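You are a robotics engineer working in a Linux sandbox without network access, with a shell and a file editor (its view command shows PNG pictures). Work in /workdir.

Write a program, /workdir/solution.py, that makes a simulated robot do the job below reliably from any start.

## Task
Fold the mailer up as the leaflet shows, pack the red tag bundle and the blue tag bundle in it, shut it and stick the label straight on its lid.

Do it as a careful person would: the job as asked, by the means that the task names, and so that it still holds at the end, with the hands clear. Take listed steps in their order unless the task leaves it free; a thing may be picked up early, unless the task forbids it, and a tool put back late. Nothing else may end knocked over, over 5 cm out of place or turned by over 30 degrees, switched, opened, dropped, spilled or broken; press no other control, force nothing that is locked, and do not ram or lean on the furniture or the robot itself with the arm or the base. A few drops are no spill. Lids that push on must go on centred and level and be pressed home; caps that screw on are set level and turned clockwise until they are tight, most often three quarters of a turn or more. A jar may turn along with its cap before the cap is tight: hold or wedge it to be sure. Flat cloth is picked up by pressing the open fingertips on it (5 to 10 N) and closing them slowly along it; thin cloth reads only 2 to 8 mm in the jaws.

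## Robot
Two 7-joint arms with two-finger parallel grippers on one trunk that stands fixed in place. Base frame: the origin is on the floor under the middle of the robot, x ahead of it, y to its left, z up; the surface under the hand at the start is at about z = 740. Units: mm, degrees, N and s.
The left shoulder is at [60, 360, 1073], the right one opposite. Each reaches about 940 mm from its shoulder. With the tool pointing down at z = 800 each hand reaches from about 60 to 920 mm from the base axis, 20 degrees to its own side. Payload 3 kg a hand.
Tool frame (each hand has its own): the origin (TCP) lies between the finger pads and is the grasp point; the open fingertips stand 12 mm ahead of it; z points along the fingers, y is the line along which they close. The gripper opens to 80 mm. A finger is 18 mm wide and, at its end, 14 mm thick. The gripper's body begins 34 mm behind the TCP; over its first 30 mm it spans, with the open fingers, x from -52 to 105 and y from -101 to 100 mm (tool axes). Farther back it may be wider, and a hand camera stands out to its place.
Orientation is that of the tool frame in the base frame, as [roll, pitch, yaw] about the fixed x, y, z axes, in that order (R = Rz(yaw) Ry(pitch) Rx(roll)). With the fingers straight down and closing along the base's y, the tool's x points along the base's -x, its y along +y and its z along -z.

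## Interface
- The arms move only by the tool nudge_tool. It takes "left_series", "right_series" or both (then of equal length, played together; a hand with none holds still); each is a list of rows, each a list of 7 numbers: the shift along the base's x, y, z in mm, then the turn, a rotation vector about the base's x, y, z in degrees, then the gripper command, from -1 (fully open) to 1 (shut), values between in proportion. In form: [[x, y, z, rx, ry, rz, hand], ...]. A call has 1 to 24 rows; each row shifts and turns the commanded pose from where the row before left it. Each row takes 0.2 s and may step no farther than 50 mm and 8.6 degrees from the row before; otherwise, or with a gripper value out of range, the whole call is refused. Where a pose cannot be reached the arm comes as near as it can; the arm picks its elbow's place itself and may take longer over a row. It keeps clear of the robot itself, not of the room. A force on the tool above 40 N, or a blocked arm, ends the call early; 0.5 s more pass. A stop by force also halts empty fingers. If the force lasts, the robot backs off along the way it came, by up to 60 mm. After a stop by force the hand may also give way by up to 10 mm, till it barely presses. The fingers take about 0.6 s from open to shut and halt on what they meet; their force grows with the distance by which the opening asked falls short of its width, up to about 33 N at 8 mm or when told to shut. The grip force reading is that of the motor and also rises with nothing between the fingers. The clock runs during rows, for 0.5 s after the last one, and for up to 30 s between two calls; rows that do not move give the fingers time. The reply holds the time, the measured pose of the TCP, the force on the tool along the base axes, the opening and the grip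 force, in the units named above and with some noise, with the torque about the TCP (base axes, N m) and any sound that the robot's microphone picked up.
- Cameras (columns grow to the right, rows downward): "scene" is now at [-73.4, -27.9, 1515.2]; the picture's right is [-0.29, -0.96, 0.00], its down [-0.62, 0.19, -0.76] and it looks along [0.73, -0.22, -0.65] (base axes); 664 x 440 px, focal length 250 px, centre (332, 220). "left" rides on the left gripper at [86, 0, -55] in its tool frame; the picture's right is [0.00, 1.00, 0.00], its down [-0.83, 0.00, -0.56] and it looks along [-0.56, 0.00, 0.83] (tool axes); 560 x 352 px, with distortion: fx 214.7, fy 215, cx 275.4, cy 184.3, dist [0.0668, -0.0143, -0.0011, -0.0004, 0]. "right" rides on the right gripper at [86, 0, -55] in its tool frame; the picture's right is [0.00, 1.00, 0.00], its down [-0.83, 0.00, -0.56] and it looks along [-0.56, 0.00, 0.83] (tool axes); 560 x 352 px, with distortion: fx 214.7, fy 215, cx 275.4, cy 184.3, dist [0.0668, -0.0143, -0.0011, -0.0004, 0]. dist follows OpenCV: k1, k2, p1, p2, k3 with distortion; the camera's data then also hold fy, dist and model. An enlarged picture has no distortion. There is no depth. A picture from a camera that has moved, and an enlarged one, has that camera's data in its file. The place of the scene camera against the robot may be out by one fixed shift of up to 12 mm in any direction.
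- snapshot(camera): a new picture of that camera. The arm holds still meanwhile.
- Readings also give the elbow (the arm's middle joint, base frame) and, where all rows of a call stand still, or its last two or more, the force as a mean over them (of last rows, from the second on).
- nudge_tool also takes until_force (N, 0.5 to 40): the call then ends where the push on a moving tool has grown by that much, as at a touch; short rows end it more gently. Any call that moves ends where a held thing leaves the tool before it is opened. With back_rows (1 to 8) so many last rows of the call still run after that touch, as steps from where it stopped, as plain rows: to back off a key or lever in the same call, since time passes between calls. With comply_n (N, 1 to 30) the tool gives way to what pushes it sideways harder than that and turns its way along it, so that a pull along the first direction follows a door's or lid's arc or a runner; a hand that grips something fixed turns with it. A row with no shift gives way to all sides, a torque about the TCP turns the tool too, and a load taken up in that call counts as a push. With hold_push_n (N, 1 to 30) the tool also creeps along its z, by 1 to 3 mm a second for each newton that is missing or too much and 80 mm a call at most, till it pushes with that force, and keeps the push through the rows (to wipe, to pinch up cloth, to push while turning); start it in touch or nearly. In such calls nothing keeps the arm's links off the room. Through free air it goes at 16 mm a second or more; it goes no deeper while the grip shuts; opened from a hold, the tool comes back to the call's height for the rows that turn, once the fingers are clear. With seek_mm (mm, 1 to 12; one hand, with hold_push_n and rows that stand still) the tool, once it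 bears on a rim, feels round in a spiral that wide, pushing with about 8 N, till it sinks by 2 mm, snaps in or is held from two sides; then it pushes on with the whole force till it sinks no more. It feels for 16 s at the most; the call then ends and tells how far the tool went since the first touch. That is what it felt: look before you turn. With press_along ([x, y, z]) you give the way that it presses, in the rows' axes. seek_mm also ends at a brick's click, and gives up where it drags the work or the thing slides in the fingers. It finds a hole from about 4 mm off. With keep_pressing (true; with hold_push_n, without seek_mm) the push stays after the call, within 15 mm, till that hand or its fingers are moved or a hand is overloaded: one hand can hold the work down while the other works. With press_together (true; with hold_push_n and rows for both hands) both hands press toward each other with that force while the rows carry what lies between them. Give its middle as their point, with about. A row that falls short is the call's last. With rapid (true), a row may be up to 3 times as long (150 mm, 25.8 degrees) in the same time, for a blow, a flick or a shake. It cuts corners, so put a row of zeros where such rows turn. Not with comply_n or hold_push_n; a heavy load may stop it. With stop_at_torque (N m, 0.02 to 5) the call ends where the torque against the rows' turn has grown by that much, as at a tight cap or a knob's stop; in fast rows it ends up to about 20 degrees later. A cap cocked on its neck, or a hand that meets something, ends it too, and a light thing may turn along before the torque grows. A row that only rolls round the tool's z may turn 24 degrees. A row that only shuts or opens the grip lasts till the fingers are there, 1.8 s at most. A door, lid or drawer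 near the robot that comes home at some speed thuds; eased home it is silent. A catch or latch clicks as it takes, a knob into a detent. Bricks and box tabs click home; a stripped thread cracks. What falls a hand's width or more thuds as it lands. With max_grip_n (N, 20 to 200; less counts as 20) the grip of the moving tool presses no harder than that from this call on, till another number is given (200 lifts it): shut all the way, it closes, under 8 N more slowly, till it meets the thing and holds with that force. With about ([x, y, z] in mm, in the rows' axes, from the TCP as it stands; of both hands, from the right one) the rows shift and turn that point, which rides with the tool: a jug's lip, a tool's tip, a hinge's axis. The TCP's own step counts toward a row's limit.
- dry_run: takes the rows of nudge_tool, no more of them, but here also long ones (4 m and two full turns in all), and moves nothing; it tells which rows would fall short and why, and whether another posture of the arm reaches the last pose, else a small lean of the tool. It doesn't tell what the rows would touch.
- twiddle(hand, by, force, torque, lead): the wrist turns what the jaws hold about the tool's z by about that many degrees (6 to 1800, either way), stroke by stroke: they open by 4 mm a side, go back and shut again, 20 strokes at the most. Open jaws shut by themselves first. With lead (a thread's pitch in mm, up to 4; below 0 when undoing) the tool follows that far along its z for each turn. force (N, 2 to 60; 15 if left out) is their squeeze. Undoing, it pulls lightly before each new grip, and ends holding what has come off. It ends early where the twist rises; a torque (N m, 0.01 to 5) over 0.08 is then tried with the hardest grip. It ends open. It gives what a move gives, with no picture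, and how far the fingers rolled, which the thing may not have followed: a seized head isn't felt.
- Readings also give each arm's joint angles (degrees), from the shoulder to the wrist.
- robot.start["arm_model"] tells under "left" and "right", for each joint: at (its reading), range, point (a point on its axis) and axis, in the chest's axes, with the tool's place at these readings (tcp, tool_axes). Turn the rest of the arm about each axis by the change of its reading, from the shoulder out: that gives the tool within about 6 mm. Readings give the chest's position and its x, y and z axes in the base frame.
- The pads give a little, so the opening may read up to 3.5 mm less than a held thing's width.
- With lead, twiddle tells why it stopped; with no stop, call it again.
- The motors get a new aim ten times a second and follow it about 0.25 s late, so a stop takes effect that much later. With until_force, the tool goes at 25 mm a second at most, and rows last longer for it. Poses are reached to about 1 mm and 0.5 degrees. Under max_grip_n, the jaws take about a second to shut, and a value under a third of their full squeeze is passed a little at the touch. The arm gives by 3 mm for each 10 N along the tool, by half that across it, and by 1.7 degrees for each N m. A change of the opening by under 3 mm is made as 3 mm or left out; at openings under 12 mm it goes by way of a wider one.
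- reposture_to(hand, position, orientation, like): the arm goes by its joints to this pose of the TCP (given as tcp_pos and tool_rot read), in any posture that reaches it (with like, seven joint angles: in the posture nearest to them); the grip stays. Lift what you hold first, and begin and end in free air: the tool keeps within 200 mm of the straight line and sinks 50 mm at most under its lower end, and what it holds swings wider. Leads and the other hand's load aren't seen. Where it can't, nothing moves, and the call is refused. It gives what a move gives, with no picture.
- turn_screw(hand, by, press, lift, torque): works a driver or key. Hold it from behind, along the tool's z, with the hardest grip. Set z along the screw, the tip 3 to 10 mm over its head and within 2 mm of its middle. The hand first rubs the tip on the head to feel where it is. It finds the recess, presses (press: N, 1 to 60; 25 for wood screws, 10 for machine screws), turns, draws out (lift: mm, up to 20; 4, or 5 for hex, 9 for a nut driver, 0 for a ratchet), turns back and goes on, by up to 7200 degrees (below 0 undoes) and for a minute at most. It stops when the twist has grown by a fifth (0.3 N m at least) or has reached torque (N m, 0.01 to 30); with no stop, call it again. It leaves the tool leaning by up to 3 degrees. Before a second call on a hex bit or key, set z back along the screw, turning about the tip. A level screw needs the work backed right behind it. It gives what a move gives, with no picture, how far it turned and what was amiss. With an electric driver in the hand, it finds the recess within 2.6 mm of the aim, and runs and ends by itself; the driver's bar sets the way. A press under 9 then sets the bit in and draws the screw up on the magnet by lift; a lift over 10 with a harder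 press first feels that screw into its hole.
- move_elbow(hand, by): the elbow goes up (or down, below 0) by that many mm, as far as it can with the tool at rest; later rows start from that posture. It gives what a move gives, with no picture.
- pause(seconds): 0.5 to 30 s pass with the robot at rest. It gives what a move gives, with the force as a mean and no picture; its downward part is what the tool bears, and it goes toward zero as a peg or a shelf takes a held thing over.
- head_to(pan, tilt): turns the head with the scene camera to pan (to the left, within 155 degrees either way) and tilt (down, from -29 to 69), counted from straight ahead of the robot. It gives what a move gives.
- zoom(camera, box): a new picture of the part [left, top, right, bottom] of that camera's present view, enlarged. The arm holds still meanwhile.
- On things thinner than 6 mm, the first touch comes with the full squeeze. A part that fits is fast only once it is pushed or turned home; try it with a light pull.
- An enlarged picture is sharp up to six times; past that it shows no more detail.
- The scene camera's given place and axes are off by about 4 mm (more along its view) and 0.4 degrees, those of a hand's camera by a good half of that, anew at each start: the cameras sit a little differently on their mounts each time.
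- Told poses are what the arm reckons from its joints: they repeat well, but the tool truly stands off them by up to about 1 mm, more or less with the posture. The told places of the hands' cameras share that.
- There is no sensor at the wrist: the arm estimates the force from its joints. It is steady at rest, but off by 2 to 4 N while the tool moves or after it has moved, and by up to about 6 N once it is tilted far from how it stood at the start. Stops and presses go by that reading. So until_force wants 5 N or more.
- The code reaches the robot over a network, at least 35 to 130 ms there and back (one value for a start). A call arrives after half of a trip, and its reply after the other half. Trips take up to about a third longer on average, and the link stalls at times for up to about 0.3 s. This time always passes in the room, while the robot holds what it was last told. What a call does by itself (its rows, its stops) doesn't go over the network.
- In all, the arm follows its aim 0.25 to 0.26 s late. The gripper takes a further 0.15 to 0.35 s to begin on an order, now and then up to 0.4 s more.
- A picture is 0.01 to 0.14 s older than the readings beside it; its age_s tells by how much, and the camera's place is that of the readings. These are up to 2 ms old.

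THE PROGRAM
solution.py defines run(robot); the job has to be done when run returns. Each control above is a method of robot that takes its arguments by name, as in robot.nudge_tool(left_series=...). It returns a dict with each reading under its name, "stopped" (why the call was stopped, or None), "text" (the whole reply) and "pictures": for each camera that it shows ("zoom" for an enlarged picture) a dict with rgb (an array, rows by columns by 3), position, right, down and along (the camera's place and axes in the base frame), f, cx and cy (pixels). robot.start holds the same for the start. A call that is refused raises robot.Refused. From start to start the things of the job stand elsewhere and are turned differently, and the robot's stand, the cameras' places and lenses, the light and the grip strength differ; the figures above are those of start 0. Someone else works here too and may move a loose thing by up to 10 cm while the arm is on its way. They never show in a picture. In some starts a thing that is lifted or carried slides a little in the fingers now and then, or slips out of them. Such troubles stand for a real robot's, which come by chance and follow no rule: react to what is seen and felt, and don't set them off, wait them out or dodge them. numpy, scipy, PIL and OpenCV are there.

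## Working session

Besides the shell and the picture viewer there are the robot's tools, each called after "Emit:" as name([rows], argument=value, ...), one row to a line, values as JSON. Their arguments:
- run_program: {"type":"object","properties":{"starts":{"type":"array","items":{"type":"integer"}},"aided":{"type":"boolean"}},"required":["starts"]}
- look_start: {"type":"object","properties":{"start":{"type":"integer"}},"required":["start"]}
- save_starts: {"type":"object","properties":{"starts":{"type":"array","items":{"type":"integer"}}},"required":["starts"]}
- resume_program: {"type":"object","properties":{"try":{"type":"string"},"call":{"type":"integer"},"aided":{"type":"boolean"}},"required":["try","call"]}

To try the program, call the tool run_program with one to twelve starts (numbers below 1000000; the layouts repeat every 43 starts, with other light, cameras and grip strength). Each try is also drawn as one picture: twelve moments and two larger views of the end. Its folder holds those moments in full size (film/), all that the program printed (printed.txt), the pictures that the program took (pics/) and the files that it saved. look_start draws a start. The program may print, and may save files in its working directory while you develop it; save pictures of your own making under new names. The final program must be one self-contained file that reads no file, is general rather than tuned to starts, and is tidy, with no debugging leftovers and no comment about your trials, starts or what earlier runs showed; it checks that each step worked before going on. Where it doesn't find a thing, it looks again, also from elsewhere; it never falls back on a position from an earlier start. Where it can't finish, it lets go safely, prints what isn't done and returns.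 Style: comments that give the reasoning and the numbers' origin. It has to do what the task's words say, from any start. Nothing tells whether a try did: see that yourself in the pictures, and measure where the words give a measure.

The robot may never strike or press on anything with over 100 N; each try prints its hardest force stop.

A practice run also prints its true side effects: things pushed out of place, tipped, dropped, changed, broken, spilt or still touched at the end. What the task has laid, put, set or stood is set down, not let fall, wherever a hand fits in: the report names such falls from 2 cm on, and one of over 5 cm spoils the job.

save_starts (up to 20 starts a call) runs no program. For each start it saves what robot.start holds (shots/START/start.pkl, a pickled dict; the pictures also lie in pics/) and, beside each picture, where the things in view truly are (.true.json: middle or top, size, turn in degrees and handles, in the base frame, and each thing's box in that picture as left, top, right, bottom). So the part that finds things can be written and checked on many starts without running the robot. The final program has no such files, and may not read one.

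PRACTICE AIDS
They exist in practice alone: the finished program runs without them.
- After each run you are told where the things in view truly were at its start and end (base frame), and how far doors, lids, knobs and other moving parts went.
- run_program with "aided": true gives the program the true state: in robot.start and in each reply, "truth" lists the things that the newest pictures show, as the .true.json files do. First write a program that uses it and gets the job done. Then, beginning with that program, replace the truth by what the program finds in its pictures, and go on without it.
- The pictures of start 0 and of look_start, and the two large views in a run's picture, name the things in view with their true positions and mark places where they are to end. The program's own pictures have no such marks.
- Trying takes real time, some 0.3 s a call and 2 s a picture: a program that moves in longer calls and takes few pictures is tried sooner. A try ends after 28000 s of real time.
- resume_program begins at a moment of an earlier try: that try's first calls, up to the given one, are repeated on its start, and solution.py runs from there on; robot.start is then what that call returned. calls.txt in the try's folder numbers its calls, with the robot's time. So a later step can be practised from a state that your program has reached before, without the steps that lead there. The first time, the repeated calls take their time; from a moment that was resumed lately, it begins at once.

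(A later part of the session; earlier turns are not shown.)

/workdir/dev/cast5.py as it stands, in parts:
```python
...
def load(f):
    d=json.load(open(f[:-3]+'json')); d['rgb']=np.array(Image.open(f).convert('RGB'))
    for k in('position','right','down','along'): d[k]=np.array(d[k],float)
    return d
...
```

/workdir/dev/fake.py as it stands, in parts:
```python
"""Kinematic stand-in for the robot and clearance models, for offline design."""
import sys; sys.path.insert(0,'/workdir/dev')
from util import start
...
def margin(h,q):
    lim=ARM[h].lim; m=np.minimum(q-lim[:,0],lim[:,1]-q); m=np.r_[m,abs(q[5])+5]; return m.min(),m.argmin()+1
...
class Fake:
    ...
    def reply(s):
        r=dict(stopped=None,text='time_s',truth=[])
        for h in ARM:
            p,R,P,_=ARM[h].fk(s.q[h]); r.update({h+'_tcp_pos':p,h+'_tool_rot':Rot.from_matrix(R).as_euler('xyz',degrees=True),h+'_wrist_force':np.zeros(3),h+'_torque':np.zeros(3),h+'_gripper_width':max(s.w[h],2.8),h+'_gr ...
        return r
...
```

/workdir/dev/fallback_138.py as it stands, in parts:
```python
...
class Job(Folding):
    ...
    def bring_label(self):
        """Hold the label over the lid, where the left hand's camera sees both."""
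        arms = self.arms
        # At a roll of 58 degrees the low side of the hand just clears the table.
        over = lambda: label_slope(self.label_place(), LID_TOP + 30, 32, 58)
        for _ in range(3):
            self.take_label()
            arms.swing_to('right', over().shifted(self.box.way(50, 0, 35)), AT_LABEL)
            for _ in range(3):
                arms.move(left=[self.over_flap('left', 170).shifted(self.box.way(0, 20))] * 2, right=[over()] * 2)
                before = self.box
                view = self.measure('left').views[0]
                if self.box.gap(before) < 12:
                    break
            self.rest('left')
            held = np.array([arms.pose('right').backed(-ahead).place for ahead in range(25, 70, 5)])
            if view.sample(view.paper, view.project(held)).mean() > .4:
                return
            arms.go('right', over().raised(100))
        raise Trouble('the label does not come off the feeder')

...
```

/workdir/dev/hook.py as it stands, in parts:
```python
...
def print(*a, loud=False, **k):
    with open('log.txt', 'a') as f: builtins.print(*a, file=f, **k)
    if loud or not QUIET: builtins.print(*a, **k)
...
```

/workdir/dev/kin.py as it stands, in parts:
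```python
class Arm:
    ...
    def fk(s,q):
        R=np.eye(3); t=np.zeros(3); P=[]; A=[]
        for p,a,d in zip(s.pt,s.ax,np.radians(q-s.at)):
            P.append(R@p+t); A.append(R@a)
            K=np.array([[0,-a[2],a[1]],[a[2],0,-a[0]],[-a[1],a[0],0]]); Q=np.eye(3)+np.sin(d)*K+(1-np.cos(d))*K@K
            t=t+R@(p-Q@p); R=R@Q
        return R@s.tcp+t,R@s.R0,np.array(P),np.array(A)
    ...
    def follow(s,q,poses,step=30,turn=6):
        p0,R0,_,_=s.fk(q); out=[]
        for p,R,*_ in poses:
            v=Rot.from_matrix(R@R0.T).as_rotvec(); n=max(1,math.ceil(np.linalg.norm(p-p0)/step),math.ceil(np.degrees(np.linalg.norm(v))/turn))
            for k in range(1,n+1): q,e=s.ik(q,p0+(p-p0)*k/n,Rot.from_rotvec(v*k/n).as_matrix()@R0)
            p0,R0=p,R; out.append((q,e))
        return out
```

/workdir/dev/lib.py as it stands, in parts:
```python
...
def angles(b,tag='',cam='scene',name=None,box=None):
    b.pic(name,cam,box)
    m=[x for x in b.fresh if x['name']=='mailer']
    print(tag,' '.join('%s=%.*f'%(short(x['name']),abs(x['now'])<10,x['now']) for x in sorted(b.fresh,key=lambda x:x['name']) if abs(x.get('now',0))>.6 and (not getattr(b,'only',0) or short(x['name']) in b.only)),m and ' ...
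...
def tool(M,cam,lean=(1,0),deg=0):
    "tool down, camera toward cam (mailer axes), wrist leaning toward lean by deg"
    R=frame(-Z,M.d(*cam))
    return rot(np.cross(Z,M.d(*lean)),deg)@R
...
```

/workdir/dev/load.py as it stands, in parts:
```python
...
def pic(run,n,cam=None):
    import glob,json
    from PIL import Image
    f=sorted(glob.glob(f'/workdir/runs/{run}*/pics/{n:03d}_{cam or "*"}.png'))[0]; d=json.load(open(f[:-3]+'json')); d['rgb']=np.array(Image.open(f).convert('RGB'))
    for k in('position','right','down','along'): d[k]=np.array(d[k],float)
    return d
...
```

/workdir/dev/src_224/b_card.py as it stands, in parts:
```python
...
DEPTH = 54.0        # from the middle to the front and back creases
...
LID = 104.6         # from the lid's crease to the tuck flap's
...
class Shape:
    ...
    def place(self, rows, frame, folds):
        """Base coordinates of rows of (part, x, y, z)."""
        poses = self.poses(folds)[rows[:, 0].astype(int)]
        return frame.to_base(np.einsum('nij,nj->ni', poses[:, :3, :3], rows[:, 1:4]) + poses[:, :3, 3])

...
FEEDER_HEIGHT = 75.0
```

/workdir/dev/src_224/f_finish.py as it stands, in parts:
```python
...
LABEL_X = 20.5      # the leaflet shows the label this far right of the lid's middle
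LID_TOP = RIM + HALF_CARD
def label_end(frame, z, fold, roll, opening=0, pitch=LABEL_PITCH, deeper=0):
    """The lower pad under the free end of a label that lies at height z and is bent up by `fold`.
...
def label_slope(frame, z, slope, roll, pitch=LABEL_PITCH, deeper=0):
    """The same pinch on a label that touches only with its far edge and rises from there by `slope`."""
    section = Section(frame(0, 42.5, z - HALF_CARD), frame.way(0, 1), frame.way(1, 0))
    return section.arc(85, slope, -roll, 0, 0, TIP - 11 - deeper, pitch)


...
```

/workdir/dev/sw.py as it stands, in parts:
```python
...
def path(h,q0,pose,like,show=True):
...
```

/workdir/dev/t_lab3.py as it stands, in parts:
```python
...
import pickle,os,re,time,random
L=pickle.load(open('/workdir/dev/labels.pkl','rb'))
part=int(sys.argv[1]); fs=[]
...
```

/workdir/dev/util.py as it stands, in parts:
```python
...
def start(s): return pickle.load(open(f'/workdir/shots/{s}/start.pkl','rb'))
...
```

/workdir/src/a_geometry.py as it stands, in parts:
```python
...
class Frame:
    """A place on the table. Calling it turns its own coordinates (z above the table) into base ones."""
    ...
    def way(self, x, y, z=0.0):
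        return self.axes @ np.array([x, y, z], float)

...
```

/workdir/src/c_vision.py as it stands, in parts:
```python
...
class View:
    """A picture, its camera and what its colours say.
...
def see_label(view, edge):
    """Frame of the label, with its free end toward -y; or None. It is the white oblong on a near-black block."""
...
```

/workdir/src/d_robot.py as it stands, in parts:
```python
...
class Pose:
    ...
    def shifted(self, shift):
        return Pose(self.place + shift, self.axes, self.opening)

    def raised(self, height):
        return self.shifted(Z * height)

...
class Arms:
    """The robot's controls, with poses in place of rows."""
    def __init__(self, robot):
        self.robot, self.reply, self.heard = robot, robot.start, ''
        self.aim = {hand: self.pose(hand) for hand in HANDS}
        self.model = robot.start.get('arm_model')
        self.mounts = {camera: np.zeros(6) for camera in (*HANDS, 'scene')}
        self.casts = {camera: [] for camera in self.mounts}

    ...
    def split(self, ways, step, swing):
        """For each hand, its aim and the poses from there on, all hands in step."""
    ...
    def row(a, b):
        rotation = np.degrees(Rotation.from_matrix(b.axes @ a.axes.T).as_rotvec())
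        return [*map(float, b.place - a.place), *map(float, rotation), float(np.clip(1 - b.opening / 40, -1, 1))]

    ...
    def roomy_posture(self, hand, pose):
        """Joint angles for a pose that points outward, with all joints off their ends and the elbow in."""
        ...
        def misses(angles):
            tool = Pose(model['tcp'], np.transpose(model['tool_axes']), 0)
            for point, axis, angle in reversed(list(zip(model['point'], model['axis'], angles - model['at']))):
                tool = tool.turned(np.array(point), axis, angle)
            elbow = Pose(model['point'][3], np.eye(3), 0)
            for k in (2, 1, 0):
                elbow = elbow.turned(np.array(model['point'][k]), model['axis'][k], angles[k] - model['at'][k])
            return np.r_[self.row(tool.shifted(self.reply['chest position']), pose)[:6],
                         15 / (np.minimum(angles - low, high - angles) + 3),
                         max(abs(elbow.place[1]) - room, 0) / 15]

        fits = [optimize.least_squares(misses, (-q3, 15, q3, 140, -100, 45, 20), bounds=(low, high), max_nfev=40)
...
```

```bash
cd /workdir; sed -n 1,420p src/e_job.py
```

```text
# ------------------------------------------------------------------ the table and the bundles

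SIDE = {'right': 1, 'left': -1}
OTHER = {'right': 'left', 'left': 'right'}
GRIP_X = 50.0       # the front wall and the tuck flap are pinched this far from the middle
BUNDLE_GRIP = 20    # N; the lightest grip that the robot offers
BUNDLE_OPENING = 56     # 8 mm to spare on either side; any wider, and a finger would reach the parts behind the slots


class Bench:
    """What is known about the table, and the ways to find out."""

    def __init__(self, robot):
        self.arms = Arms(robot)
        self.box, self.folds, self.bundles = None, {}, {}
        self.edge = self.leaflet = self.label = self.whole_view = None

    def rest(self, hand, height=290):
        self.arms.swing_to(hand, at_rest(hand, height), AT_REST)

    def overview(self):
        """The work area from the head; hands that are 460 mm up hide none of it."""
        for hand in HANDS:
            self.rest(hand, 460)
        if self.whole_view is None:
            self.arms.call('head_to', pan=0, tilt=48)
            self.whole_view = self.arms.look('scene')
        return self.arms.zoom(self.whole_view, np.array([580, -40, TABLE]), 680)

    def hand_views(self):
        """Pictures from both hands that cover the work area between them."""
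        for hand, y, camera in (('left', 330, Y), ('right', -330, -Y), ('left', 330, -X), ('right', -330, -X)):
            self.rest(hand)
            self.arms.go(hand, Pose((500, y, TABLE + 290), downward(camera), 80))
            view = self.arms.look(hand)
            self.rest(hand)
            yield view

    def seek(self, what, see, view=None):
        """The first thing that `see` finds, from the head or else from the hands."""
        found = see(view or self.overview())
        views = self.hand_views()
        while not found:
            view = next(views, None)
            if view is None:
                raise Trouble(f'the {what} is nowhere to be seen')
            found = see(view)
        return found

    def seek_blank(self, view=None):
        self.box = self.seek('flat mailer', lambda v: see_blank(v, self.edge), view).frame

    def seek_label(self, view=None):
        self.label = self.seek('label', lambda v: see_label(v, self.edge), view)

    def seek_bundle(self, colour, view=None):
        # Farther left than the left hand's resting place stand other red and blue things.
        self.bundles[colour] = self.seek(colour + ' bundle', lambda v: next(
            (frame for frame in see_bundles(v, colour, self.edge) if frame.y < 560), None), view)

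    def survey(self):
        view = self.overview()
        self.edge = self.seek("table's edge", see_edge, view)
        self.leaflet = see_leaflet(view, self.edge)
        self.seek_blank(view)
        self.seek_label(view)
        for colour in ('red', 'blue'):
            self.seek_bundle(colour, view)
        # The head's camera may be out by 20 mm, a hand's by a quarter of that.
        rough = self.edge
        self.edge = next((x for x in map(see_edge, self.hand_views()) if x and abs(x - rough) < 45), None)
        if self.edge is None:
            raise Trouble("the hands' cameras do not find the table's edge where the head's does")

    def calibrate(self):
        """Find how each hand's camera sits, from the flat blank seen with the hand turned two ways.

        Tells whether the blank lay still meanwhile.
        """
        views = []
        self.rest('right')
        for hand in HANDS:
            for camera in (-SIDE[hand] * Y, -X):
                self.arms.go(hand, [Pose(self.box(0, 40, 170) + 30 * camera, downward(camera), 80)] * 2)
                views.append(self.arms.look(hand))
            self.rest(hand)
        fit = Fit(views, MAILER, self.box, mounts=('left', 'left', 'right', 'right'))
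        if fit.support < 600 or fit.bare > .02:
            return False
        self.box = fit.frame
        self.arms.mounts.update(fit.mounts)
        return True

    def measure(self, hand, **loose):
        """Bring the mailer's place and the named folds up to date from where that hand is."""
        loose = {name.replace('_', ' '): spread for name, spread in loose.items()}
        # A fold that has been worked is known to a few degrees; an untouched one is flat.
        loose = {**{name: 3 for name in self.folds}, **loose}
        folds = {name: self.folds.get(name, 0) for name in loose}
        view = self.arms.look(hand)
        fit_from = lambda start: Fit([view], MAILER, start, folds, loose, reaches=(24, 12, 6, 3, 2))
        fit = fit_from(self.box)
        if fit.support < 90 or fit.bare > .03:      # it may have been moved: try from where most card shows, too
            start, _ = search(view, view.card - view.table.astype(float), MAILER, folds, self.box, 130, 40)
            fit = max(fit, fit_from(start), key=Fit.merit)
        if fit.frame.gap(self.box) > 10:        # a fold may have taken up some of that first misfit
            fit = max(fit, fit_from(fit.frame), key=Fit.merit)
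        if fit.support < 40 or fit.bare > .1:
            raise Trouble('the mailer is not as it should be by now')
        self.box, self.folds = fit.frame, fit.folds
        return fit

    def unmoved(self, *hands):
        """Whether the mailer still lies where it was measured, as seen from a hand that is about to touch it."""
        fit = Fit([self.arms.look(hand) for hand in hands], MAILER, self.box, self.folds)
        return fit.support >= 25 and fit.bare < .05 and fit.frame.gap(self.box) < 12

    def has_left(self, view, fold, was):
        """Whether the card is gone from where it would stand out, were that fold still at the angle `was`."""
        then, now = (view.cover(MAILER.polygons(self.box, folds)) for folds in ({**self.folds, fold: was}, self.folds))
        beyond = (then > now) & view.clear
        return beyond.sum() > 100 and view.card[beyond].mean() < .5

    def look_down(self, hand, **loose):
        """Measure the mailer from above the upright lid, whose flap reaches up to 214 mm."""
        self.arms.go(hand, [Pose(self.box(0, 0, 260), downward(self.box.way(0, -1)), 80)] * 2)
        return self.measure(hand, **loose)

    def watch(self):
        """Measure the mailer from the right hand's resting place, which is out of the left hand's way."""
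        self.arms.go('right', Pose(at_rest('right', 290).place, downward(-Y), 80))
        self.measure('right')

    def carry_box(self, goal):
        """Take the box to another place by its finished right wall, gripped in front of the wing."""
        arms, start = self.arms, self.box
        grip = lambda box, opening=0, height=44: wall_grip(box, 'right', opening, height, -36)
        arms.go('right', [grip(start, 30, 245), grip(start, 30, 90), grip(start, 30)] + [grip(start)] * 4)
        arms.go('right', [grip(start.toward(goal, t)) for t in steps(0, 1, .1)])
        arms.go('right', [grip(goal, 30)] * 3 + [grip(goal, 30, 245)])
        self.box = goal


class Bundles(Bench):
    """Moving the tag bundles."""

    def bundle_grip(self, bundle, offset):
        """The left hand's grip across a bundle, `offset` from its middle toward the camera's end."""
        bearing = np.degrees(np.arctan2(*(bundle.origin - SHOULDER['left'])[1::-1]))
        # The last joint is in the middle of its range with the camera 140 degrees round from the arm.
        camera = heading(bearing + 140 + wrap(bundle.yaw - bearing - 140, 180))
        for lean in (0, 8, 15, 22):     # a far bundle is reached with the wrist leaning back
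            axes = downward(camera, camera * np.sign(camera @ -heading(bearing)), lean)
            pose = Pose(bundle(0, 0, 5 + TIP * cos(lean) + 9 * sin(lean)) + camera * offset, axes, BUNDLE_OPENING)
            if max(stretch('left', pose), stretch('left', pose.raised(120))) < 700:
                break
        return pose

    def holds_bundle(self):
        return self.arms.aim['left'].opening == 0 and 32 < self.arms.opening('left') < 46

    def sight_bundle(self, colour, offset, height):
        """Look at a bundle from that height over its grip; tells whether it lies where it was last seen."""
        last = self.bundles[colour]
        self.arms.settle('left', self.bundle_grip(last, offset).raised(height))
        near = [frame for frame in see_bundles(self.arms.look('left'), colour, self.edge) if frame.gap(last, 0) < 150]
        if near:
            self.bundles[colour] = Frame(near[0].x, near[0].y, last.yaw + wrap(near[0].yaw - last.yaw, 180))
        elif height > 100:
            self.seek_bundle(colour)
        return bool(near) and self.bundles[colour].gap(last, 46) < height / 4

    def take_bundle(self, colour, offset):
        """Pick it up; gives the grip as it would be with the bundle lying at the base's origin."""
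        arms = self.arms
        for _ in range(8):
            if not (self.sight_bundle(colour, offset, 120) and self.sight_bundle(colour, offset, 40)):
                continue
            bundle = self.bundles[colour]
            grip = self.bundle_grip(bundle, offset)
            with contextlib.suppress(Trouble):      # a finger that lands on it shows in the opening below
                arms.go('left', [grip.raised(25), grip, grip], step=10)
                arms.grip('left', 0, 5, max_grip_n=BUNDLE_GRIP)
            if self.holds_bundle():
                own = Frame(bundle.x, bundle.y, bundle.yaw + 180 * (grip.axes[:, 0] @ bundle.way(1, 0) < 0))
                return Pose(own.to_own(grip.place), own.axes.T @ grip.axes, 0)
            self.drop_grip()
        raise Trouble(f'the {colour} bundle could not be gripped')

    @staticmethod
    def carrying(grip, frame, height):
        """The hand's pose that has the bundle at that frame, with its underside so high."""
        return Pose(frame.to_base(grip.place) + Z * height, frame.axes @ grip.axes, 0)

    def drop_grip(self):
        self.arms.grip('left', BUNDLE_OPENING)
        self.arms.go('left', self.arms.aim['left'].raised(120), max_grip_n=200)

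    def park_bundles(self):
        """Set both bundles down to the left of where the mailer is folded."""
        # Another job's parts lie there, from 108 to 302 mm behind the table's edge. The strip before them
        # serves unless it is too near the shoulder for the elbow; then the strip behind them is within reach.
        if self.edge > 360:
            slots = [Frame(self.edge + 46, y, 90) for y in (490, 380)]
        else:
            slots = [Frame(self.edge + 365, y, 180) for y in (420, 340)]
        for colour, slot in zip(sorted(self.bundles, key=lambda c: self.bundles[c].gap(slots[0], 0)), slots):
            for _ in range(4):
                grip = self.take_bundle(colour, 0)
                # Low, so that a slip is harmless, but over the other bundle; first to the strip, then along it.
                way = [self.arms.aim['left'].raised(26),
                       self.carrying(grip, Frame(slot.x, min(self.bundles[colour].y, slot.y), slot.yaw), 26),
                       self.carrying(grip, slot, 26)]
                self.arms.go('left', way, step=30)
                if self.holds_bundle():
                    self.arms.go('left', [self.carrying(grip, slot, .5)] * 2, step=6)
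                    self.drop_grip()
                    self.bundles[colour] = slot
                    break
                self.drop_grip()
                self.seek_bundle(colour)
            else:
                raise Trouble(f'the {colour} bundle keeps slipping out')
        self.rest('left')

    def pack(self, colour, x):
        """Lay a bundle on the mailer's floor, lengthwise from front to back, at that x."""
        arms = self.arms
        # Gripped near its front end, the hand stays clear of the lid.
        grip = self.take_bundle(colour, 30)
        at = lambda x, y, z: self.carrying(grip, Frame(*self.box(x, y)[:2], self.box.yaw - 90), z)
        lifted = arms.aim['left'].raised(26)
        arms.go('left', [lifted, lifted.shifted(Y * min(0, 270 - lifted.place[1]))], step=30)
        self.watch()
        way_in = [at(-190, -30, 26), at(-150, -70, 80), at(x, -57, 80)]
        arms.go('left', way_in, step=30)
        if self.holds_bundle():
            self.watch()        # the bundle would hide a box that has been moved away from the left camera
            arms.go('left', [at(x, -57, 80)] * 2, step=30)
            self.measure('left')
            # The palm meets the front wall's top with the bundle 6 mm over the floor. A bundle that has slid
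            # forward in the fingers lands on that wall instead, and is tried again farther in.
            for y in (3, 10, 17):
                arms.go('left', [at(x, y - 30, 78), at(x, y, 74), at(x, y, 74)], step=20)
                arms.feel('left', at(x, y, 8.5))
                if arms.aim['left'].place[2] < at(x, y, 40).place[2]:
                    break
            else:
                arms.go('left', [at(x, y, 78), *way_in[::-1]], step=30)     # back to where it can be set down
                raise Trouble(f'the {colour} bundle does not go into the box')
            # Pushed against the back wall, it leaves room for the tuck flap.
            arms.go('left', [arms.aim['left'].shifted(self.box.way(0, 6, .5))] * 2, step=3)
            arms.grip('left', 45)
        arms.go('left', [at(x, y, z).opened(45) for y, z in ((3, 70), (-20, 230))], max_grip_n=200)

    def shift_back(self, x):
        """Grip a bundle that lies against the front wall, at that x, and take it to the back wall."""
        arms = self.arms
        at = lambda y, z, opening: Pose(self.box(x, y, z), downward(self.box.way(0, -1)), opening)
        arms.go('left', [at(-50, 230, 48), at(-34, 90, 48), at(-34, 90, 48)])
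        arms.feel('left', at(-34, 26, 48))
        arms.grip('left', 0, 5, max_grip_n=BUNDLE_GRIP)
        arms.go('left', [arms.aim['left'].shifted(self.box.way(0, 13, 1))] * 2, step=3)
        arms.grip('left', 45)
        arms.go('left', [at(-27, 90, 45), at(-50, 230, 45)], max_grip_n=200)

    def make_room(self, colour):
        """The hand reaches 102 mm to either side of a bundle, lower than the walls' tops."""
        if (abs(self.box.to_own(self.bundles[colour].origin)[:2]) < (200, 165)).all():
            self.look_down('right')
            self.carry_box(Frame(*self.box(0, 100)[:2], self.box.yaw))
            self.rest('right')

    def fill(self):
        """Pack until both bundles are seen in the box, clear of the tuck flap's way down the front wall."""
        inside, colour = {}, 'red'
        for _ in range(8):
            if colour:
                self.make_room(colour)
                self.pack(colour, -30 if any(x > 0 for x, _ in inside.values()) else 30)
            view, packed = self.look_down('left').views[0], colour
            inside = {colour: place for colour in self.bundles if (place := see_packed(view, colour, self.box))}
            colour = next((colour for colour in self.bundles if colour not in inside), None)
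            if colour:
                self.rest('left')
                if packed not in inside:
                    self.seek_bundle(colour)
                continue
            x, front = min(inside.values(), key=lambda place: place[1])
            if front > -44:     # against the back wall a bundle ends at -39; the flap takes up from -53 to -50
                return
            self.shift_back(x)
        raise Trouble('the bundles do not get to their places in the box')


# ------------------------------------------------------------------ folding
# Creasing and pinching poses keep the named point of the finger on the card as it swings about its crease.

def front_pinch(box, fold, opening=0, height=0, tip=0):
    """The right hand's pinch on the front wall; `tip` raises the floor about the back crease."""
    crease = box(GRIP_X, DEPTH - 2 * DEPTH * cos(tip), height + 2 * DEPTH * sin(tip))
    return Section(crease, box.way(0, 1), box.way(1, 0)).arc(47, fold, fold - 90, opening)


def front_hook(box, fold, out=0):
    """The lower pad under the blank's front edge, which is lifted by `fold` about the back crease."""
    section = Section(box(GRIP_X, DEPTH), box.way(0, 1), box.way(1, 0))
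    return section.arc(165 + out, fold, np.interp(fold, (0, 9), (-21, -27)), 56, -28, TIP - 15)


def front_rub(box, fold, out=0):
    """The same from the bare table: the pad's very end pushes on that edge, 3 mm or 7 N, till it gets under it."""
    by = lambda folds, values: np.interp(fold, folds, values)
    section, opening = Section(box(GRIP_X, DEPTH), box.way(0, 1), box.way(1, 0)), by((30, 58), (80, 56))
    return section.arc(165 + out - by((0, 2, 25, 45), (3, 4, 4, 0)), fold, by((13, 35), (-2.6, -27)),
                       opening, -opening / 2, TIP - by((25, 50), (1, 12)))


def tuck_pinch(box, hand, fold, opening=0, height=0, back=0, lag=0, pitch=14, x=GRIP_X):
    """A pinch 40 mm up the tuck flap, with the back wall and the lid in one plane at `fold`.

    The flap trails that plane by `lag` degrees; `back` withdraws the hand along the flap.
    """
    s = SIDE[hand]
    section = Section(box(s * x, DEPTH, height), box.way(0, -1), box.way(s, 0))
    u = -(WALL + LID) * cos(fold) - (40 + back) * cos(fold - lag)
    h = (WALL + LID) * sin(fold) + (40 + back) * sin(fold - lag)
    return section.pose(u, h + HALF_CARD, fold - lag - 90, opening, pitch=pitch)


def holder(box, hand, opening=0, height=0):
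    """The pinch that holds the lid upright, with the wrist leaning away from the other hand.

    The lid's crease gives by 4 degrees, so the back wall then leans out by 2 or 3: the side walls'
    tops only fit between front and back wall while these do not lean in.
    """
    return tuck_pinch(box, hand, 90.3, opening, height, lag=-1.2, pitch=25)


def ear_pose(box, hand, end, wall, fold, radius, height, opening, across=0, ahead=0, yaw=None, pitch=0):
    """A tool point (see Section.pose) on an ear, `radius` from its crease and `height` up the wall.

    `end` is 1 for the back wall and -1 for the front one, which stands at `wall` degrees.
    """
    s, yaw = SIDE[hand], fold if yaw is None else yaw
    up = box.way(0, end * cos(wall), sin(wall))
    along = lambda a: box.way(s * cos(a), -end * sin(wall) * sin(a), cos(wall) * sin(a))
    axes = tool_axes(-up * cos(pitch) - along(yaw) * sin(pitch), end * along(yaw))
    point = box(85 * s, DEPTH * end, HALF_CARD) + up * height + along(fold) * radius
    return Pose(point - along(yaw - 90) * across - axes[:, 2] * ahead, axes, opening)


def wall_grip(box, hand, opening=0, height=44, y=-8):
    return Pose(box(85 * SIDE[hand], y, height), downward(box.way(0, -1)), opening)


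class Folding(Bundles):
    """Folding the blank into an open box.

    A crease keeps about two thirds of what it is bent beyond 14 degrees, so whatever has to
    stand by itself is bent well past its place and then let back.
    """

    def pinches(self, hand, what):
        if not 1.5 < self.arms.opening(hand) < 6:       # the card reads 2.8 mm, empty jaws 0
            raise Trouble(f'the {hand} hand has not got the {what}')

    def stations(self):
        """Where the mailer lies for the first folds, for its right side and for its left side."""
        # 590 mm out, both arms work round it with room to spare; a forearm passes up to 210 mm behind it.
        x = min(590, self.leaflet - 228)
        # The feeder ends 75 mm left of the label; at the three stations the right hand reaches out that low
        # by 215, 335 and 205 mm.
        clear = self.label.y + 75 + 10
        return (Frame(490 + (self.edge - 285) * .35, max(0, clear + 215), -22),
                Frame(x, max(50, clear + 335), -62), Frame(x, max(-50, clear + 205), -108))

    def slide_blank(self, goal, near, straight):
        """Drag the blank with one fingertip pair of each hand until it is that near to the goal."""
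        # Leaning outward keeps the wrists apart; leaning more, the left camera would graze the parts beside it.
        arms, lean = self.arms, {'left': 10, 'right': 16}
        for _ in range(12):
            middle, target = self.box(0, 40), goal(0, 40)     # 105 mm round this point there is card all over
            way, twist = target - middle, wrap(goal.yaw - self.box.yaw)
            if abs(way[0]) < near and abs(way[1]) < 2 * near and abs(twist) < straight:
                return
            # The card lags the fingers by a tenth of the way and a quarter of the turn.
            length = np.linalg.norm(way)
            way *= 1 + min(.1 * length + 4, 12) / max(length, 4)
            twist = np.clip(1.25 * twist + 8 * np.sign(twist) * (abs(twist) > 4), -70, 70) * (abs(twist) > straight / 2)

            # Where the right hand would meet the feeder, it pulls alone, at the middle.
            alone = np.linalg.norm(middle - 105 * heading(90 - twist / 2) - 55 * Y - self.label(0, 40)) < 205
            aside = {'left': 105 * Y + 10 * Z, 'right': 105 * Y} if alone else dict.fromkeys(HANDS, 0)
            twist *= not alone

            def pressing(hand, share, z):
                spot = middle + way * share - SIDE[hand] * 105 * heading(90 + twist * (share - .5)) + aside[hand]
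                return Pose(spot + Z * z, downward(-SIDE[hand] * Y, -SIDE[hand] * Y, lean[hand]), 0)

            hands = lambda shares, z: {hand: [pressing(hand, share, z) for share in shares] for hand in HANDS}

            arms.move(**hands([0, 0], 150))
            if self.follow_blank() > 15:        # it has been moved meanwhile
                continue
            try:
                arms.move(**hands([0, 0], 23))
            except Trouble:     # elbows that have wandered inward bring the wrists together
                arms.move(**hands([0], 150))
                for hand in HANDS:
                    self.rest(hand)
                continue
            arms.sync(*HANDS)
            arms.move(**hands([0, 0], 14.3), step=3)      # 2.5 mm into the card presses with about 8 N
            with contextlib.suppress(Trouble):      # a stroke that is cut short only leaves more for the next
                arms.move(**hands(steps(0, 1, 8 / (length + 105 * abs(np.radians(twist)) + 1)), 14.3))
            arms.move(**{hand: arms.aim[hand].raised(10) for hand in HANDS}, step=4)
            arms.move(**{hand: [arms.aim[hand].raised(125)] * 2 for hand in HANDS})
            turned = Frame(0, 0, self.box.yaw + .75 * twist)
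            middle = (arms.aim['left'].place + arms.aim['right'].place) / 2 - aside['right']
```

```bash
cd /workdir; cat > /tmp/u2.py <<'E'
import sys; sys.path.insert(0,'/workdir/dev')
from load import *
import pickle, re
import fake
st=pickle.load(open('/workdir/shots/515/start.pkl','rb'))
class R: start=st
a=Arms(R)
labels=pickle.load(open('/workdir/dev/labels.pkl','rb'))
src=open('/workdir/src/d_robot.py').read()
ns=dict(globals()); 
exec(src.replace("max(abs(elbow.place[1]) - room, 0) / 15]","max(abs(elbow.place[1]) - room, 0) / 15, angles[2] / W]"),ns)
b=ns['Arms'](R); ns['W']=float(sys.argv[1])
K=fake.Arm(st['arm_model']['right'])
rng=np.random.default_rng(0)
def ev(q,poses):
    out=K.follow(q,[(p.place,p.axes) for p in poses]); 
    qs=[q]+[o[0] for o in out]
    return min(K.fk(x)[2][3][1] for x in qs), min(fake.margin('right',x)[0] for x in qs)
for k,(x,y,yaw) in labels.items():
    L=Frame(x,y,yaw)
    outside=label_end(L,FEEDER_HEIGHT,-15,30,60).shifted(L.way(0,-25))
    poses=[outside.raised(55),outside]+[label_end(L,FEEDER_HEIGHT,f,30,60) for f in (-15,20,60)]+[label_slope(L,FEEDER_HEIGHT,50,30)]
    q0=a.roomy_posture('right',outside.raised(35)); q1=b.roomy_posture('right',outside.raised(35))
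    print(k,(x,y,yaw),q0.round().astype(int).tolist(),'%.0f %.0f'%ev(q0,poses),'|',q1.round().astype(int).tolist(),'%.0f %.0f'%ev(q1,poses))
E
python3 /tmp/u2.py 200
```

```text
0 (594, -340, -71) [-17, 14, 26, 143, -108, 46, 7] -379 30 | [-13, 14, 21, 143, -108, 45, 8] -370 30
1 (648, -492, -115) [-11, 27, 13, 120, -72, 63, 2] -391 53 | [-9, 27, 10, 121, -71, 62, 1] -386 53
2 (677, -467, -72) [-9, 23, 0, 127, -117, 32, 4] -393 36 | [-9, 23, 0, 127, -117, 32, 4] -393 36
3 (659, -448, -98) [-6, 24, 9, 126, -84, 53, 1] -374 47 | [-6, 24, 9, 126, -84, 53, 1] -374 47
4 (657, -557, -91) [-42, 27, 30, 127, -107, 49, -2] -482 46 | [-40, 26, 28, 127, -106, 48, -2] -478 46
5 (613, -294, -110) [-8, 31, 34, 120, -67, 79, 10] -351 54 | [15, 26, 8, 121, -58, 69, 6] -297 53
6 (405, -515, -73) [-82, -12, 63, 168, -153, 31, 41] -456 5 | [-78, -11, 59, 168, -152, 32, 39] -444 6
7 (555, -459, -71) [-11, 9, 2, 148, -128, 36, 16] -387 25 | [-11, 9, 2, 148, -128, 36, 16] -387 25
8 (498, -342, -102) [-26, 14, 47, 148, -74, 67, 16] -385 25 | [10, 9, 11, 148, -69, 59, 13] -326 25
9 (728, -439, -119) [-5, 40, 14, 99, -65, 74, -3] -366 52 | [-1, 39, 9, 99, -62, 72, -4] -355 53
10 (638, -460, -109) [-7, 24, 11, 125, -75, 60, 2] -376 48 | [-7, 24, 11, 125, -75, 60, 2] -376 48
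11 (686, -556, -75) [-41, 28, 25, 122, -122, 36, -4] -489 38 | [-41, 28, 25, 122, -122, 36, -4] -489 38
12 (730, -439, -91) [-5, 31, 6, 115, -86, 49, -6] -372 54 | [-5, 31, 6, 115, -86, 49, -6] -372 54
13 (753, -452, -121) [-2, 44, 10, 91, -62, 75, -6] -361 48 | [-2, 44, 10, 91, -62, 74, -6] -360 48
14 (474, -522, -96) [-12, 3, 0, 157, -106, 44, 15] -390 16 | [-12, 3, 0, 157, -106, 44, 15] -390 16
15 (668, -434, -115) [-9, 31, 17, 115, -69, 69, 2] -376 58 | [-4, 30, 12, 115, -67, 67, 1] -364 58
16 (579, -456, -55) [-12, 12, -1, 142, -153, 28, 25] -396 8 | [-12, 12, -1, 142, -153, 28, 25] -396 8
17 (795, -522, -74) [-22, 39, 12, 103, -107, 33, -15] -447 37 | [-22, 39, 12, 103, -107, 33, -15] -447 37
18 (539, -425, -73) [-9, 7, 5, 152, -120, 39, 15] -374 21 | [-9, 7, 5, 152, -120, 39, 15] -374 21
19 (675, -418, -94) [-8, 25, 13, 124, -86, 54, 0] -373 49 | [-8, 25, 13, 124, -86, 54, 0] -373 49
20 (637, -421, -64) [-2, 18, -4, 135, -127, 31, 12] -371 34 | [-2, 18, -4, 135, -127, 31, 12] -371 34
21 (560, -412, -80) [-13, 10, 15, 148, -107, 45, 11] -378 25 | [-13, 10, 15, 148, -107, 45, 11] -378 25
22 (590, -419, -106) [-13, 19, 22, 134, -77, 62, 7] -379 39 | [-4, 19, 13, 135, -75, 59, 7] -360 39
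23 (595, -436, -70) [-2, 13, -4, 142, -123, 34, 13] -370 31 | [-2, 13, -4, 142, -123, 34, 13] -370 31
24 (559, -483, -64) [-32, 11, 16, 146, -143, 33, 18] -427 18 | [-32, 11, 16, 146, -143, 33, 18] -427 18
25 (591, -361, -103) [-17, 22, 33, 133, -77, 68, 9] -379 40 | [-6, 20, 22, 133, -74, 64, 8] -354 40
26 (488, -504, -115) [-37, 10, 35, 149, -80, 59, 13] -428 23 | [-10, 9, 8, 150, -78, 55, 12] -382 23
27 (439, -499, -62) [45, -9, -72, 165, -158, 37, 21] -462 0 | [45, -9, -71, 165, -158, 37, 21] -462 0
28 (506, -463, -108) [-17, 9, 20, 149, -80, 56, 12] -386 24 | [-5, 9, 8, 149, -79, 55, 12] -367 24
29 (725, -357, -51) [-4, 28, 2, 118, -130, 24, 6] -373 27 | [-4, 28, 2, 118, -130, 24, 6] -373 27
30 (497, -407, -81) [0, 3, 4, 158, -106, 44, 16] -355 15 | [1, 3, 2, 158, -106, 44, 16] -355 15
31 (608, -415, -101) [-12, 20, 20, 133, -81, 59, 6] -377 40 | [-6, 19, 13, 133, -80, 57, 5] -363 40
32 (772, -404, -94) [-7, 38, 14, 104, -82, 58, -10] -371 54 | [-7, 38, 14, 104, -82, 58, -10] -371 54
33 (650, -345, -120) [-7, 35, 28, 110, -63, 82, 8] -358 57 | [19, 32, -2, 111, -51, 71, 2] -291 61
34 (650, -268, -83) [-17, 29, 39, 126, -90, 66, 2] -372 47 | [6, 24, 15, 127, -83, 56, 1] -321 47
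35 (618, -477, -61) [-19, 17, 5, 136, -142, 29, 17] -415 19 | [-19, 17, 5, 136, -142, 29, 17] -415 19
36 (563, -539, -69) [-61, 16, 39, 144, -142, 35, 11] -497 19 | [-61, 16, 39, 144, -142, 35, 11] -497 19
37 (598, -354, -58) [-11, 13, 12, 143, -128, 36, 13] -374 30 | [-11, 13, 12, 143, -128, 36, 13] -374 30
38 (624, -447, -115) [-9, 25, 16, 124, -70, 66, 5] -377 49 | [-3, 24, 9, 124, -68, 63, 4] -362 49
39 (515, -558, -86) [-62, 10, 41, 151, -124, 42, 12] -483 23 | [-37, 8, 16, 150, -124, 39, 14] -439 23
40 (606, -386, -109) [-14, 24, 28, 128, -73, 69, 8] -377 45 | [1, 22, 12, 129, -69, 64, 6] -344 45
41 (595, -363, -110) [-15, 25, 32, 128, -71, 72, 10] -376 45 | [-4, 23, 21, 129, -68, 68, 8] -350 45
42 (420, -399, -106) [16, 0, 0, 162, -71, 56, 17] -344 11 | [16, 0, 0, 162, -71, 56, 17] -344 11
```

```bash
cd /workdir; cat > /tmp/u3.py <<'E'
exec(open('/tmp/u2.py').read().split('for k,(x,y,yaw)')[0])
for k in map(int,sys.argv[2:]):
  x,y,yaw=labels[k]
  for j in range(6):
    L=Frame(x+rng.normal()*3,y+rng.normal()*3,yaw+rng.normal())
    outside=label_end(L,FEEDER_HEIGHT,-15,30,60).shifted(L.way(0,-25))
    poses=[outside.raised(55),outside]+[label_end(L,FEEDER_HEIGHT,f,30,60) for f in (-15,20,60)]+[label_slope(L,FEEDER_HEIGHT,50,30)]
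    q0=a.roomy_posture('right',outside.raised(35)); q1=b.roomy_posture('right',outside.raised(35))
    print(k,q0.round().astype(int).tolist(),'%.0f %.0f'%ev(q0,poses),'|',q1.round().astype(int).tolist(),'%.0f %.0f'%ev(q1,poses))
E
python3 /tmp/u3.py 100 42 6 27 14 30 39 26 36; ls runs | awk -F_start '{n=$2+0; if (n%43==6||n%43==27||n%43==42) print}' | tail -30
```

```text
42 [16, -1, 0, 162, -72, 56, 17] -345 10 | [16, -1, 0, 162, -72, 56, 17] -345 10
42 [16, 0, 0, 162, -72, 56, 17] -345 10 | [16, 0, 0, 162, -72, 56, 17] -345 10
42 [0, 0, 17, 161, -70, 57, 17] -343 12 | [16, 0, 1, 161, -70, 57, 17] -342 12
42 [16, -1, 0, 163, -72, 56, 18] -345 10 | [16, -1, 0, 163, -72, 56, 18] -345 10
42 [17, -1, 0, 163, -70, 57, 18] -344 10 | [17, -1, 0, 163, -70, 57, 18] -344 10
42 [16, -1, 0, 163, -71, 56, 17] -345 10 | [16, -1, 0, 163, -71, 56, 17] -345 10
6 [-85, -14, 68, 167, -152, 31, 43] -473 5 | [-73, -10, 53, 168, -151, 33, 37] -433 6
6 [-75, -9, 54, 167, -152, 33, 37] -439 6 | [-52, -7, 29, 168, -151, 35, 32] -414 6
6 [-88, -14, 71, 167, -152, 30, 44] -488 5 | [-69, -9, 48, 168, -150, 33, 35] -429 6
6 [-84, -13, 65, 168, -154, 31, 43] -460 5 | [-72, -10, 51, 168, -153, 33, 37] -429 6
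6 [-86, -14, 68, 168, -153, 30, 44] -471 5 | [-72, -10, 52, 169, -152, 33, 37] -430 5
6 [-83, -12, 64, 167, -153, 31, 41] -459 6 | [-66, -8, 45, 168, -151, 34, 35] -424 6
27 [44, -9, -72, 165, -159, 37, 20] -463 0 | [44, -9, -71, 165, -159, 37, 20] -462 0
27 [51, -10, -79, 164, -160, 37, 19] -513 0 | [51, -9, -78, 164, -160, 37, 19] -513 0
27 [47, -8, -73, 165, -158, 37, 21] -462 0 | [47, -8, -72, 165, -158, 37, 21] -461 0
27 [44, -9, -70, 165, -160, 37, 21] -461 0 | [44, -9, -70, 165, -160, 37, 21] -461 0
27 [47, -8, -73, 164, -158, 37, 21] -461 0 | [47, -8, -72, 164, -158, 37, 22] -461 0
27 [43, -9, -70, 166, -159, 37, 20] -462 0 | [43, -9, -70, 166, -159, 37, 20] -461 0
14 [-12, 3, 0, 158, -107, 44, 16] -389 15 | [-12, 3, 0, 158, -107, 44, 16] -389 15
14 [-11, 4, -1, 157, -106, 44, 15] -389 16 | [-12, 4, 0, 157, -106, 44, 15] -391 16
14 [-13, 3, 0, 158, -110, 43, 16] -392 15 | [-13, 3, 0, 158, -110, 43, 16] -392 15
14 [-12, 3, 0, 158, -106, 44, 15] -389 15 | [-12, 3, 0, 158, -106, 44, 15] -389 15
14 [-12, 4, 1, 157, -106, 44, 15] -390 16 | [-11, 4, 0, 157, -106, 44, 15] -388 16
14 [-12, 2, 0, 158, -108, 44, 16] -390 14 | [-12, 2, 0, 158, -108, 44, 16] -390 14
30 [0, 3, 2, 158, -109, 43, 16] -357 15 | [2, 3, 1, 158, -109, 43, 16] -357 15
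30 [0, 2, 3, 159, -108, 44, 16] -356 14 | [3, 2, 0, 159, -108, 44, 16] -357 14
30 [0, 3, 5, 158, -105, 45, 15] -354 15 | [4, 3, 1, 158, -105, 45, 16] -354 15
30 [0, 3, 4, 158, -105, 45, 15] -355 15 | [3, 3, 1, 158, -105, 45, 16] -355 15
30 [0, 2, 4, 159, -107, 44, 16] -355 14 | [3, 2, 0, 159, -107, 44, 16] -356 14
30 [0, 3, 2, 158, -109, 43, 16] -357 15 | [2, 3, 1, 158, -109, 43, 16] -357 15
39 [-58, 10, 38, 151, -123, 42, 12] -475 22 | [-24, 8, 5, 150, -123, 38, 15] -419 23
39 [-62, 10, 41, 151, -126, 42, 12] -484 22 | [-26, 8, 5, 150, -126, 37, 16] -422 23
39 [-66, 11, 46, 151, -123, 44, 11] -494 23 | [-25, 8, 5, 150, -122, 38, 15] -422 23
39 [-63, 10, 42, 151, -126, 42, 12] -483 22 | [-25, 8, 5, 151, -126, 37, 16] -421 23
39 [-60, 10, 39, 151, -126, 41, 12] -481 23 | [-27, 8, 6, 150, -126, 37, 16] -425 23
39 [-62, 10, 41, 151, -126, 42, 12] -483 22 | [-26, 8, 5, 150, -126, 37, 16] -423 23
26 [-38, 10, 36, 150, -80, 59, 14] -429 23 | [-4, 8, 2, 151, -77, 55, 13] -372 22
26 [-37, 10, 35, 150, -80, 59, 13] -429 23 | [-4, 8, 2, 150, -77, 54, 12] -373 23
26 [-40, 10, 37, 150, -82, 59, 13] -434 23 | [-5, 8, 2, 150, -79, 54, 12] -375 23
26 [-36, 10, 34, 150, -81, 59, 13] -426 23 | [-4, 8, 2, 150, -78, 54, 12] -372 23
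26 [-35, 10, 33, 149, -80, 59, 13] -424 24 | [-4, 9, 2, 149, -77, 55, 12] -372 24
26 [-38, 10, 36, 150, -80, 60, 13] -430 23 | [-4, 8, 2, 150, -77, 55, 12] -373 23
36 [-62, 15, 40, 145, -141, 36, 11] -497 19 | [-43, 13, 22, 144, -142, 33, 16] -459 19
36 [-63, 16, 40, 144, -143, 35, 10] -502 18 | [-48, 14, 26, 143, -144, 33, 15] -469 17
36 [-59, 15, 37, 144, -141, 35, 11] -492 19 | [-44, 13, 23, 143, -142, 33, 15] -460 19
36 [-58, 16, 36, 143, -143, 35, 11] -491 18 | [-47, 14, 26, 143, -143, 33, 14] -468 18
36 [-62, 15, 40, 145, -143, 36, 11] -495 18 | [-44, 12, 23, 144, -144, 33, 16] -460 18
36 [-60, 16, 38, 144, -142, 35, 11] -495 19 | [-46, 14, 25, 143, -143, 33, 15] -466 18
131_start6
132_start6
133_start6
134_start6
135_start6
136_start6
137_start6
156_start42
162_start27
162_start42
162_start49
165_start27
170_start49
171_start49
172_start49
173_start49
174_start49
208_start135
208_start156
209_start135
210_start135
211_start135
212_start135
213_start135
214_start178
215_start178
223_start500
225_start515
226_start515
227_start515
```

```bash
cd /workdir; python3 - <<'E'
p='src/d_robot.py'; s=open(p).read()
old="""            return np.r_[self.row(tool.shifted(self.reply['chest position']), pose)[:6],
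                         15 / (np.minimum(angles - low, high - angles) + 3),
                         max(abs(elbow.place[1]) - room, 0) / 15]
"""
new="""            # With the upper arm upright, joints 1 and 3 share an axis and could be wound against each other at no
            # cost; from there the least move would throw the elbow outward. So joint 3 is drawn toward zero.
            return np.r_[self.row(tool.shifted(self.reply['chest position']), pose)[:6],
                         15 / (np.minimum(angles - low, high - angles) + 3),
                         max(abs(elbow.place[1]) - room, 0) / 15, angles[2] / 150]
"""
assert old in s; open(p,'w').write(s.replace(old,new))
E
cat > /tmp/u4.py <<'E'
import sys; sys.path.insert(0,'/workdir/dev')
from load import *
import pickle, fake
st=pickle.load(open('/workdir/shots/515/start.pkl','rb'))
class R: start=st
b=Arms(R)
ns=dict(globals()); exec(open('/workdir/src/d_robot.py').read().replace("angles[2] / 150]","0]"),ns); a=ns['Arms'](R)
v=View(pic('225_start515',365),np.zeros(6),[]); L0=see_label(v,385); print(L0.x,L0.y,L0.yaw)
rng=np.random.default_rng(0)
for k in range(14):
    L=L0 if k==0 else Frame(L0.x+rng.normal()*3,L0.y+rng.normal()*3,L0.yaw+rng.normal())
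    outside=label_end(L,FEEDER_HEIGHT,-15,30,60).shifted(L.way(0,-25))
    print(a.roomy_posture('right',outside.raised(35)).round(),b.roomy_posture('right',outside.raised(35)).round())
print('over the lid')
for x,y,yaw in [(590,-50,-108),(590,-20,-108),(560,0,-108),(620,-40,-108),(640,30,-100),(530,-50,-115),(690,-80,-108)]:
  for pitch in (-65,-45,-30):
    box=Frame(x,y,yaw); goal=Frame(*box(LABEL_X,DEPTH-LID/2)[:2],yaw); roll=np.interp(pitch,(-70,-45),(48,58))
    over=label_slope(goal,LID_TOP+30,32,roll,pitch,0)
    print((x,y,yaw,pitch),a.roomy_posture('right',over).round(),b.roomy_posture('right',over).round())
E
python3 /tmp/u4.py; grep -n -i "stop" runs/225_start513/calls.txt | head -20; head -5 runs/225_start513/calls.txt
```

```text
421.99200755051544 -395.35847152918564 -106.30235314551526
[  3.   0.  13. 162. -70.  57.  17.] [ 16.   0.   1. 162. -70.  56.  17.]
[ 13.  -0.   4. 162. -71.  56.  17.] [ 17.  -0.   0. 162. -71.  56.  17.]
[ 11.  -0.   6. 162. -71.  56.  17.] [ 16.  -0.   0. 162. -71.  56.  17.]
[-61.   5.  78. 160. -72.  61.  18.] [ 15.   1.   2. 161. -69.  57.  17.]
[ 17.  -0.   0. 162. -71.  56.  17.] [ 17.  -0.  -0. 162. -71.  56.  17.]
[ 17.  -0.   0. 162. -69.  57.  18.] [ 17.  -0.   0. 162. -69.  57.  18.]
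[ 16.  -0.   1. 162. -70.  57.  17.] [ 17.  -0.   0. 162. -70.  57.  17.]
[  0.   0.  18. 161. -70.  57.  17.] [ 16.   0.   1. 161. -70.  57.  17.]
[  0.   0.  16. 161. -71.  56.  17.] [ 15.   0.   1. 161. -71.  56.  17.]
[  0.   1.  17. 161. -70.  57.  17.] [ 15.   1.   2. 161. -70.  57.  17.]
[ 17.  -0.  -0. 162. -71.  56.  17.] [ 17.  -0.  -0. 162. -71.  56.  17.]
[ 17.  -0.   0. 162. -70.  57.  17.] [ 17.  -0.   0. 162. -70.  57.  17.]
[  0.   0.  17. 161. -71.  56.  17.] [ 16.   0.   1. 161. -71.  56.  17.]
[ 17.  -0.  -0. 162. -71.  56.  17.] [ 17.  -0.   0. 162. -71.  56.  17.]
over the lid
(590, -50, -108, -65) [ 53.  55.  -8.  77. -41. 107.  16.] [ 50.  54.  -4.  77. -44. 109.  17.]
(590, -50, -108, -45) [ 43.  41.   6.  99. -59.  91.  32.] [ 47.  41.   2.  99. -57.  89.  31.]
(590, -50, -108, -30) [ 30.  34.  19. 111. -74.  81.  38.] [ 43.  32.   4. 112. -68.  75.  36.]
(590, -20, -108, -65) [ 55.  60.  -9.  68. -40. 111.  14.] [ 52.  59.  -4.  68. -43. 113.  15.]
(590, -20, -108, -45) [ 47.  44.   4.  93. -57.  93.  30.] [ 49.  44.   1.  93. -56.  92.  29.]
(590, -20, -108, -30) [ 40.  36.  10. 107. -69.  79.  36.] [ 46.  35.   4. 107. -66.  77.  35.]
(560, 0, -108, -65) [ 55.  59.  -4.  69. -40. 114.  17.] [ 55.  59.  -4.  69. -40. 114.  17.]
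(560, 0, -108, -45) [ 51.  44.   4.  93. -54.  94.  31.] [ 53.  44.   1.  93. -53.  94.  31.]
(560, 0, -108, -30) [ 40.  36.  15. 107. -68.  83.  38.] [ 50.  35.   4. 107. -63.  79.  36.]
(620, -40, -108, -65) [ 52.  61.  -9.  66. -42. 110.  12.] [ 49.  61.  -4.  66. -45. 111.  13.]
(620, -40, -108, -45) [ 44.  45.   4.  92. -60.  91.  29.] [ 46.  45.   1.  92. -58.  90.  28.]
(620, -40, -108, -30) [ 33.  37.  15. 105. -73.  80.  35.] [ 42.  36.   4. 106. -68.  75.  33.]
(640, 30, -100, -65) [ 52.  73.  -4.  43. -51. 115.   3.] [ 51.  73.  -2.  43. -53. 116.   3.]
(640, 30, -100, -45) [ 49.  51.   2.  81. -62.  90.  22.] [ 50.  51.   0.  81. -61.  89.  22.]
(640, 30, -100, -30) [ 37.  42.  13.  96. -76.  78.  29.] [ 45.  41.   4.  96. -72.  73.  28.]
(530, -50, -115, -65) [ 56.  51.  -8.  82. -33. 111.  23.] [ 52.  51.  -4.  82. -35. 112.  24.]
(530, -50, -115, -45) [ 55.  39.  -3. 102. -47.  93.  35.] [ 51.  39.   1. 102. -49.  94.  36.]
(530, -50, -115, -30) [ 41.  31.  12. 115. -62.  83.  42.] [ 49.  30.   3. 115. -59.  80.  41.]
(690, -80, -108, -65) [ 41.  67.  -2.  55. -53. 111.   7.] [ 41.  67.  -2.  55. -53. 111.   7.]
(690, -80, -108, -45) [ 39.  48.   1.  86. -63.  87.  23.] [ 40.  48.   0.  86. -62.  87.  23.]
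(690, -80, -108, -30) [ 27.  40.  13. 100. -78.  75.  30.] [ 34.  39.   4. 100. -73.  72.  29.]
1 1.9 s reposture_to
2 3.3 s reposture_to
3 4.5 s head_to
4 4.6 s snapshot
5 4.7 s zoom
```

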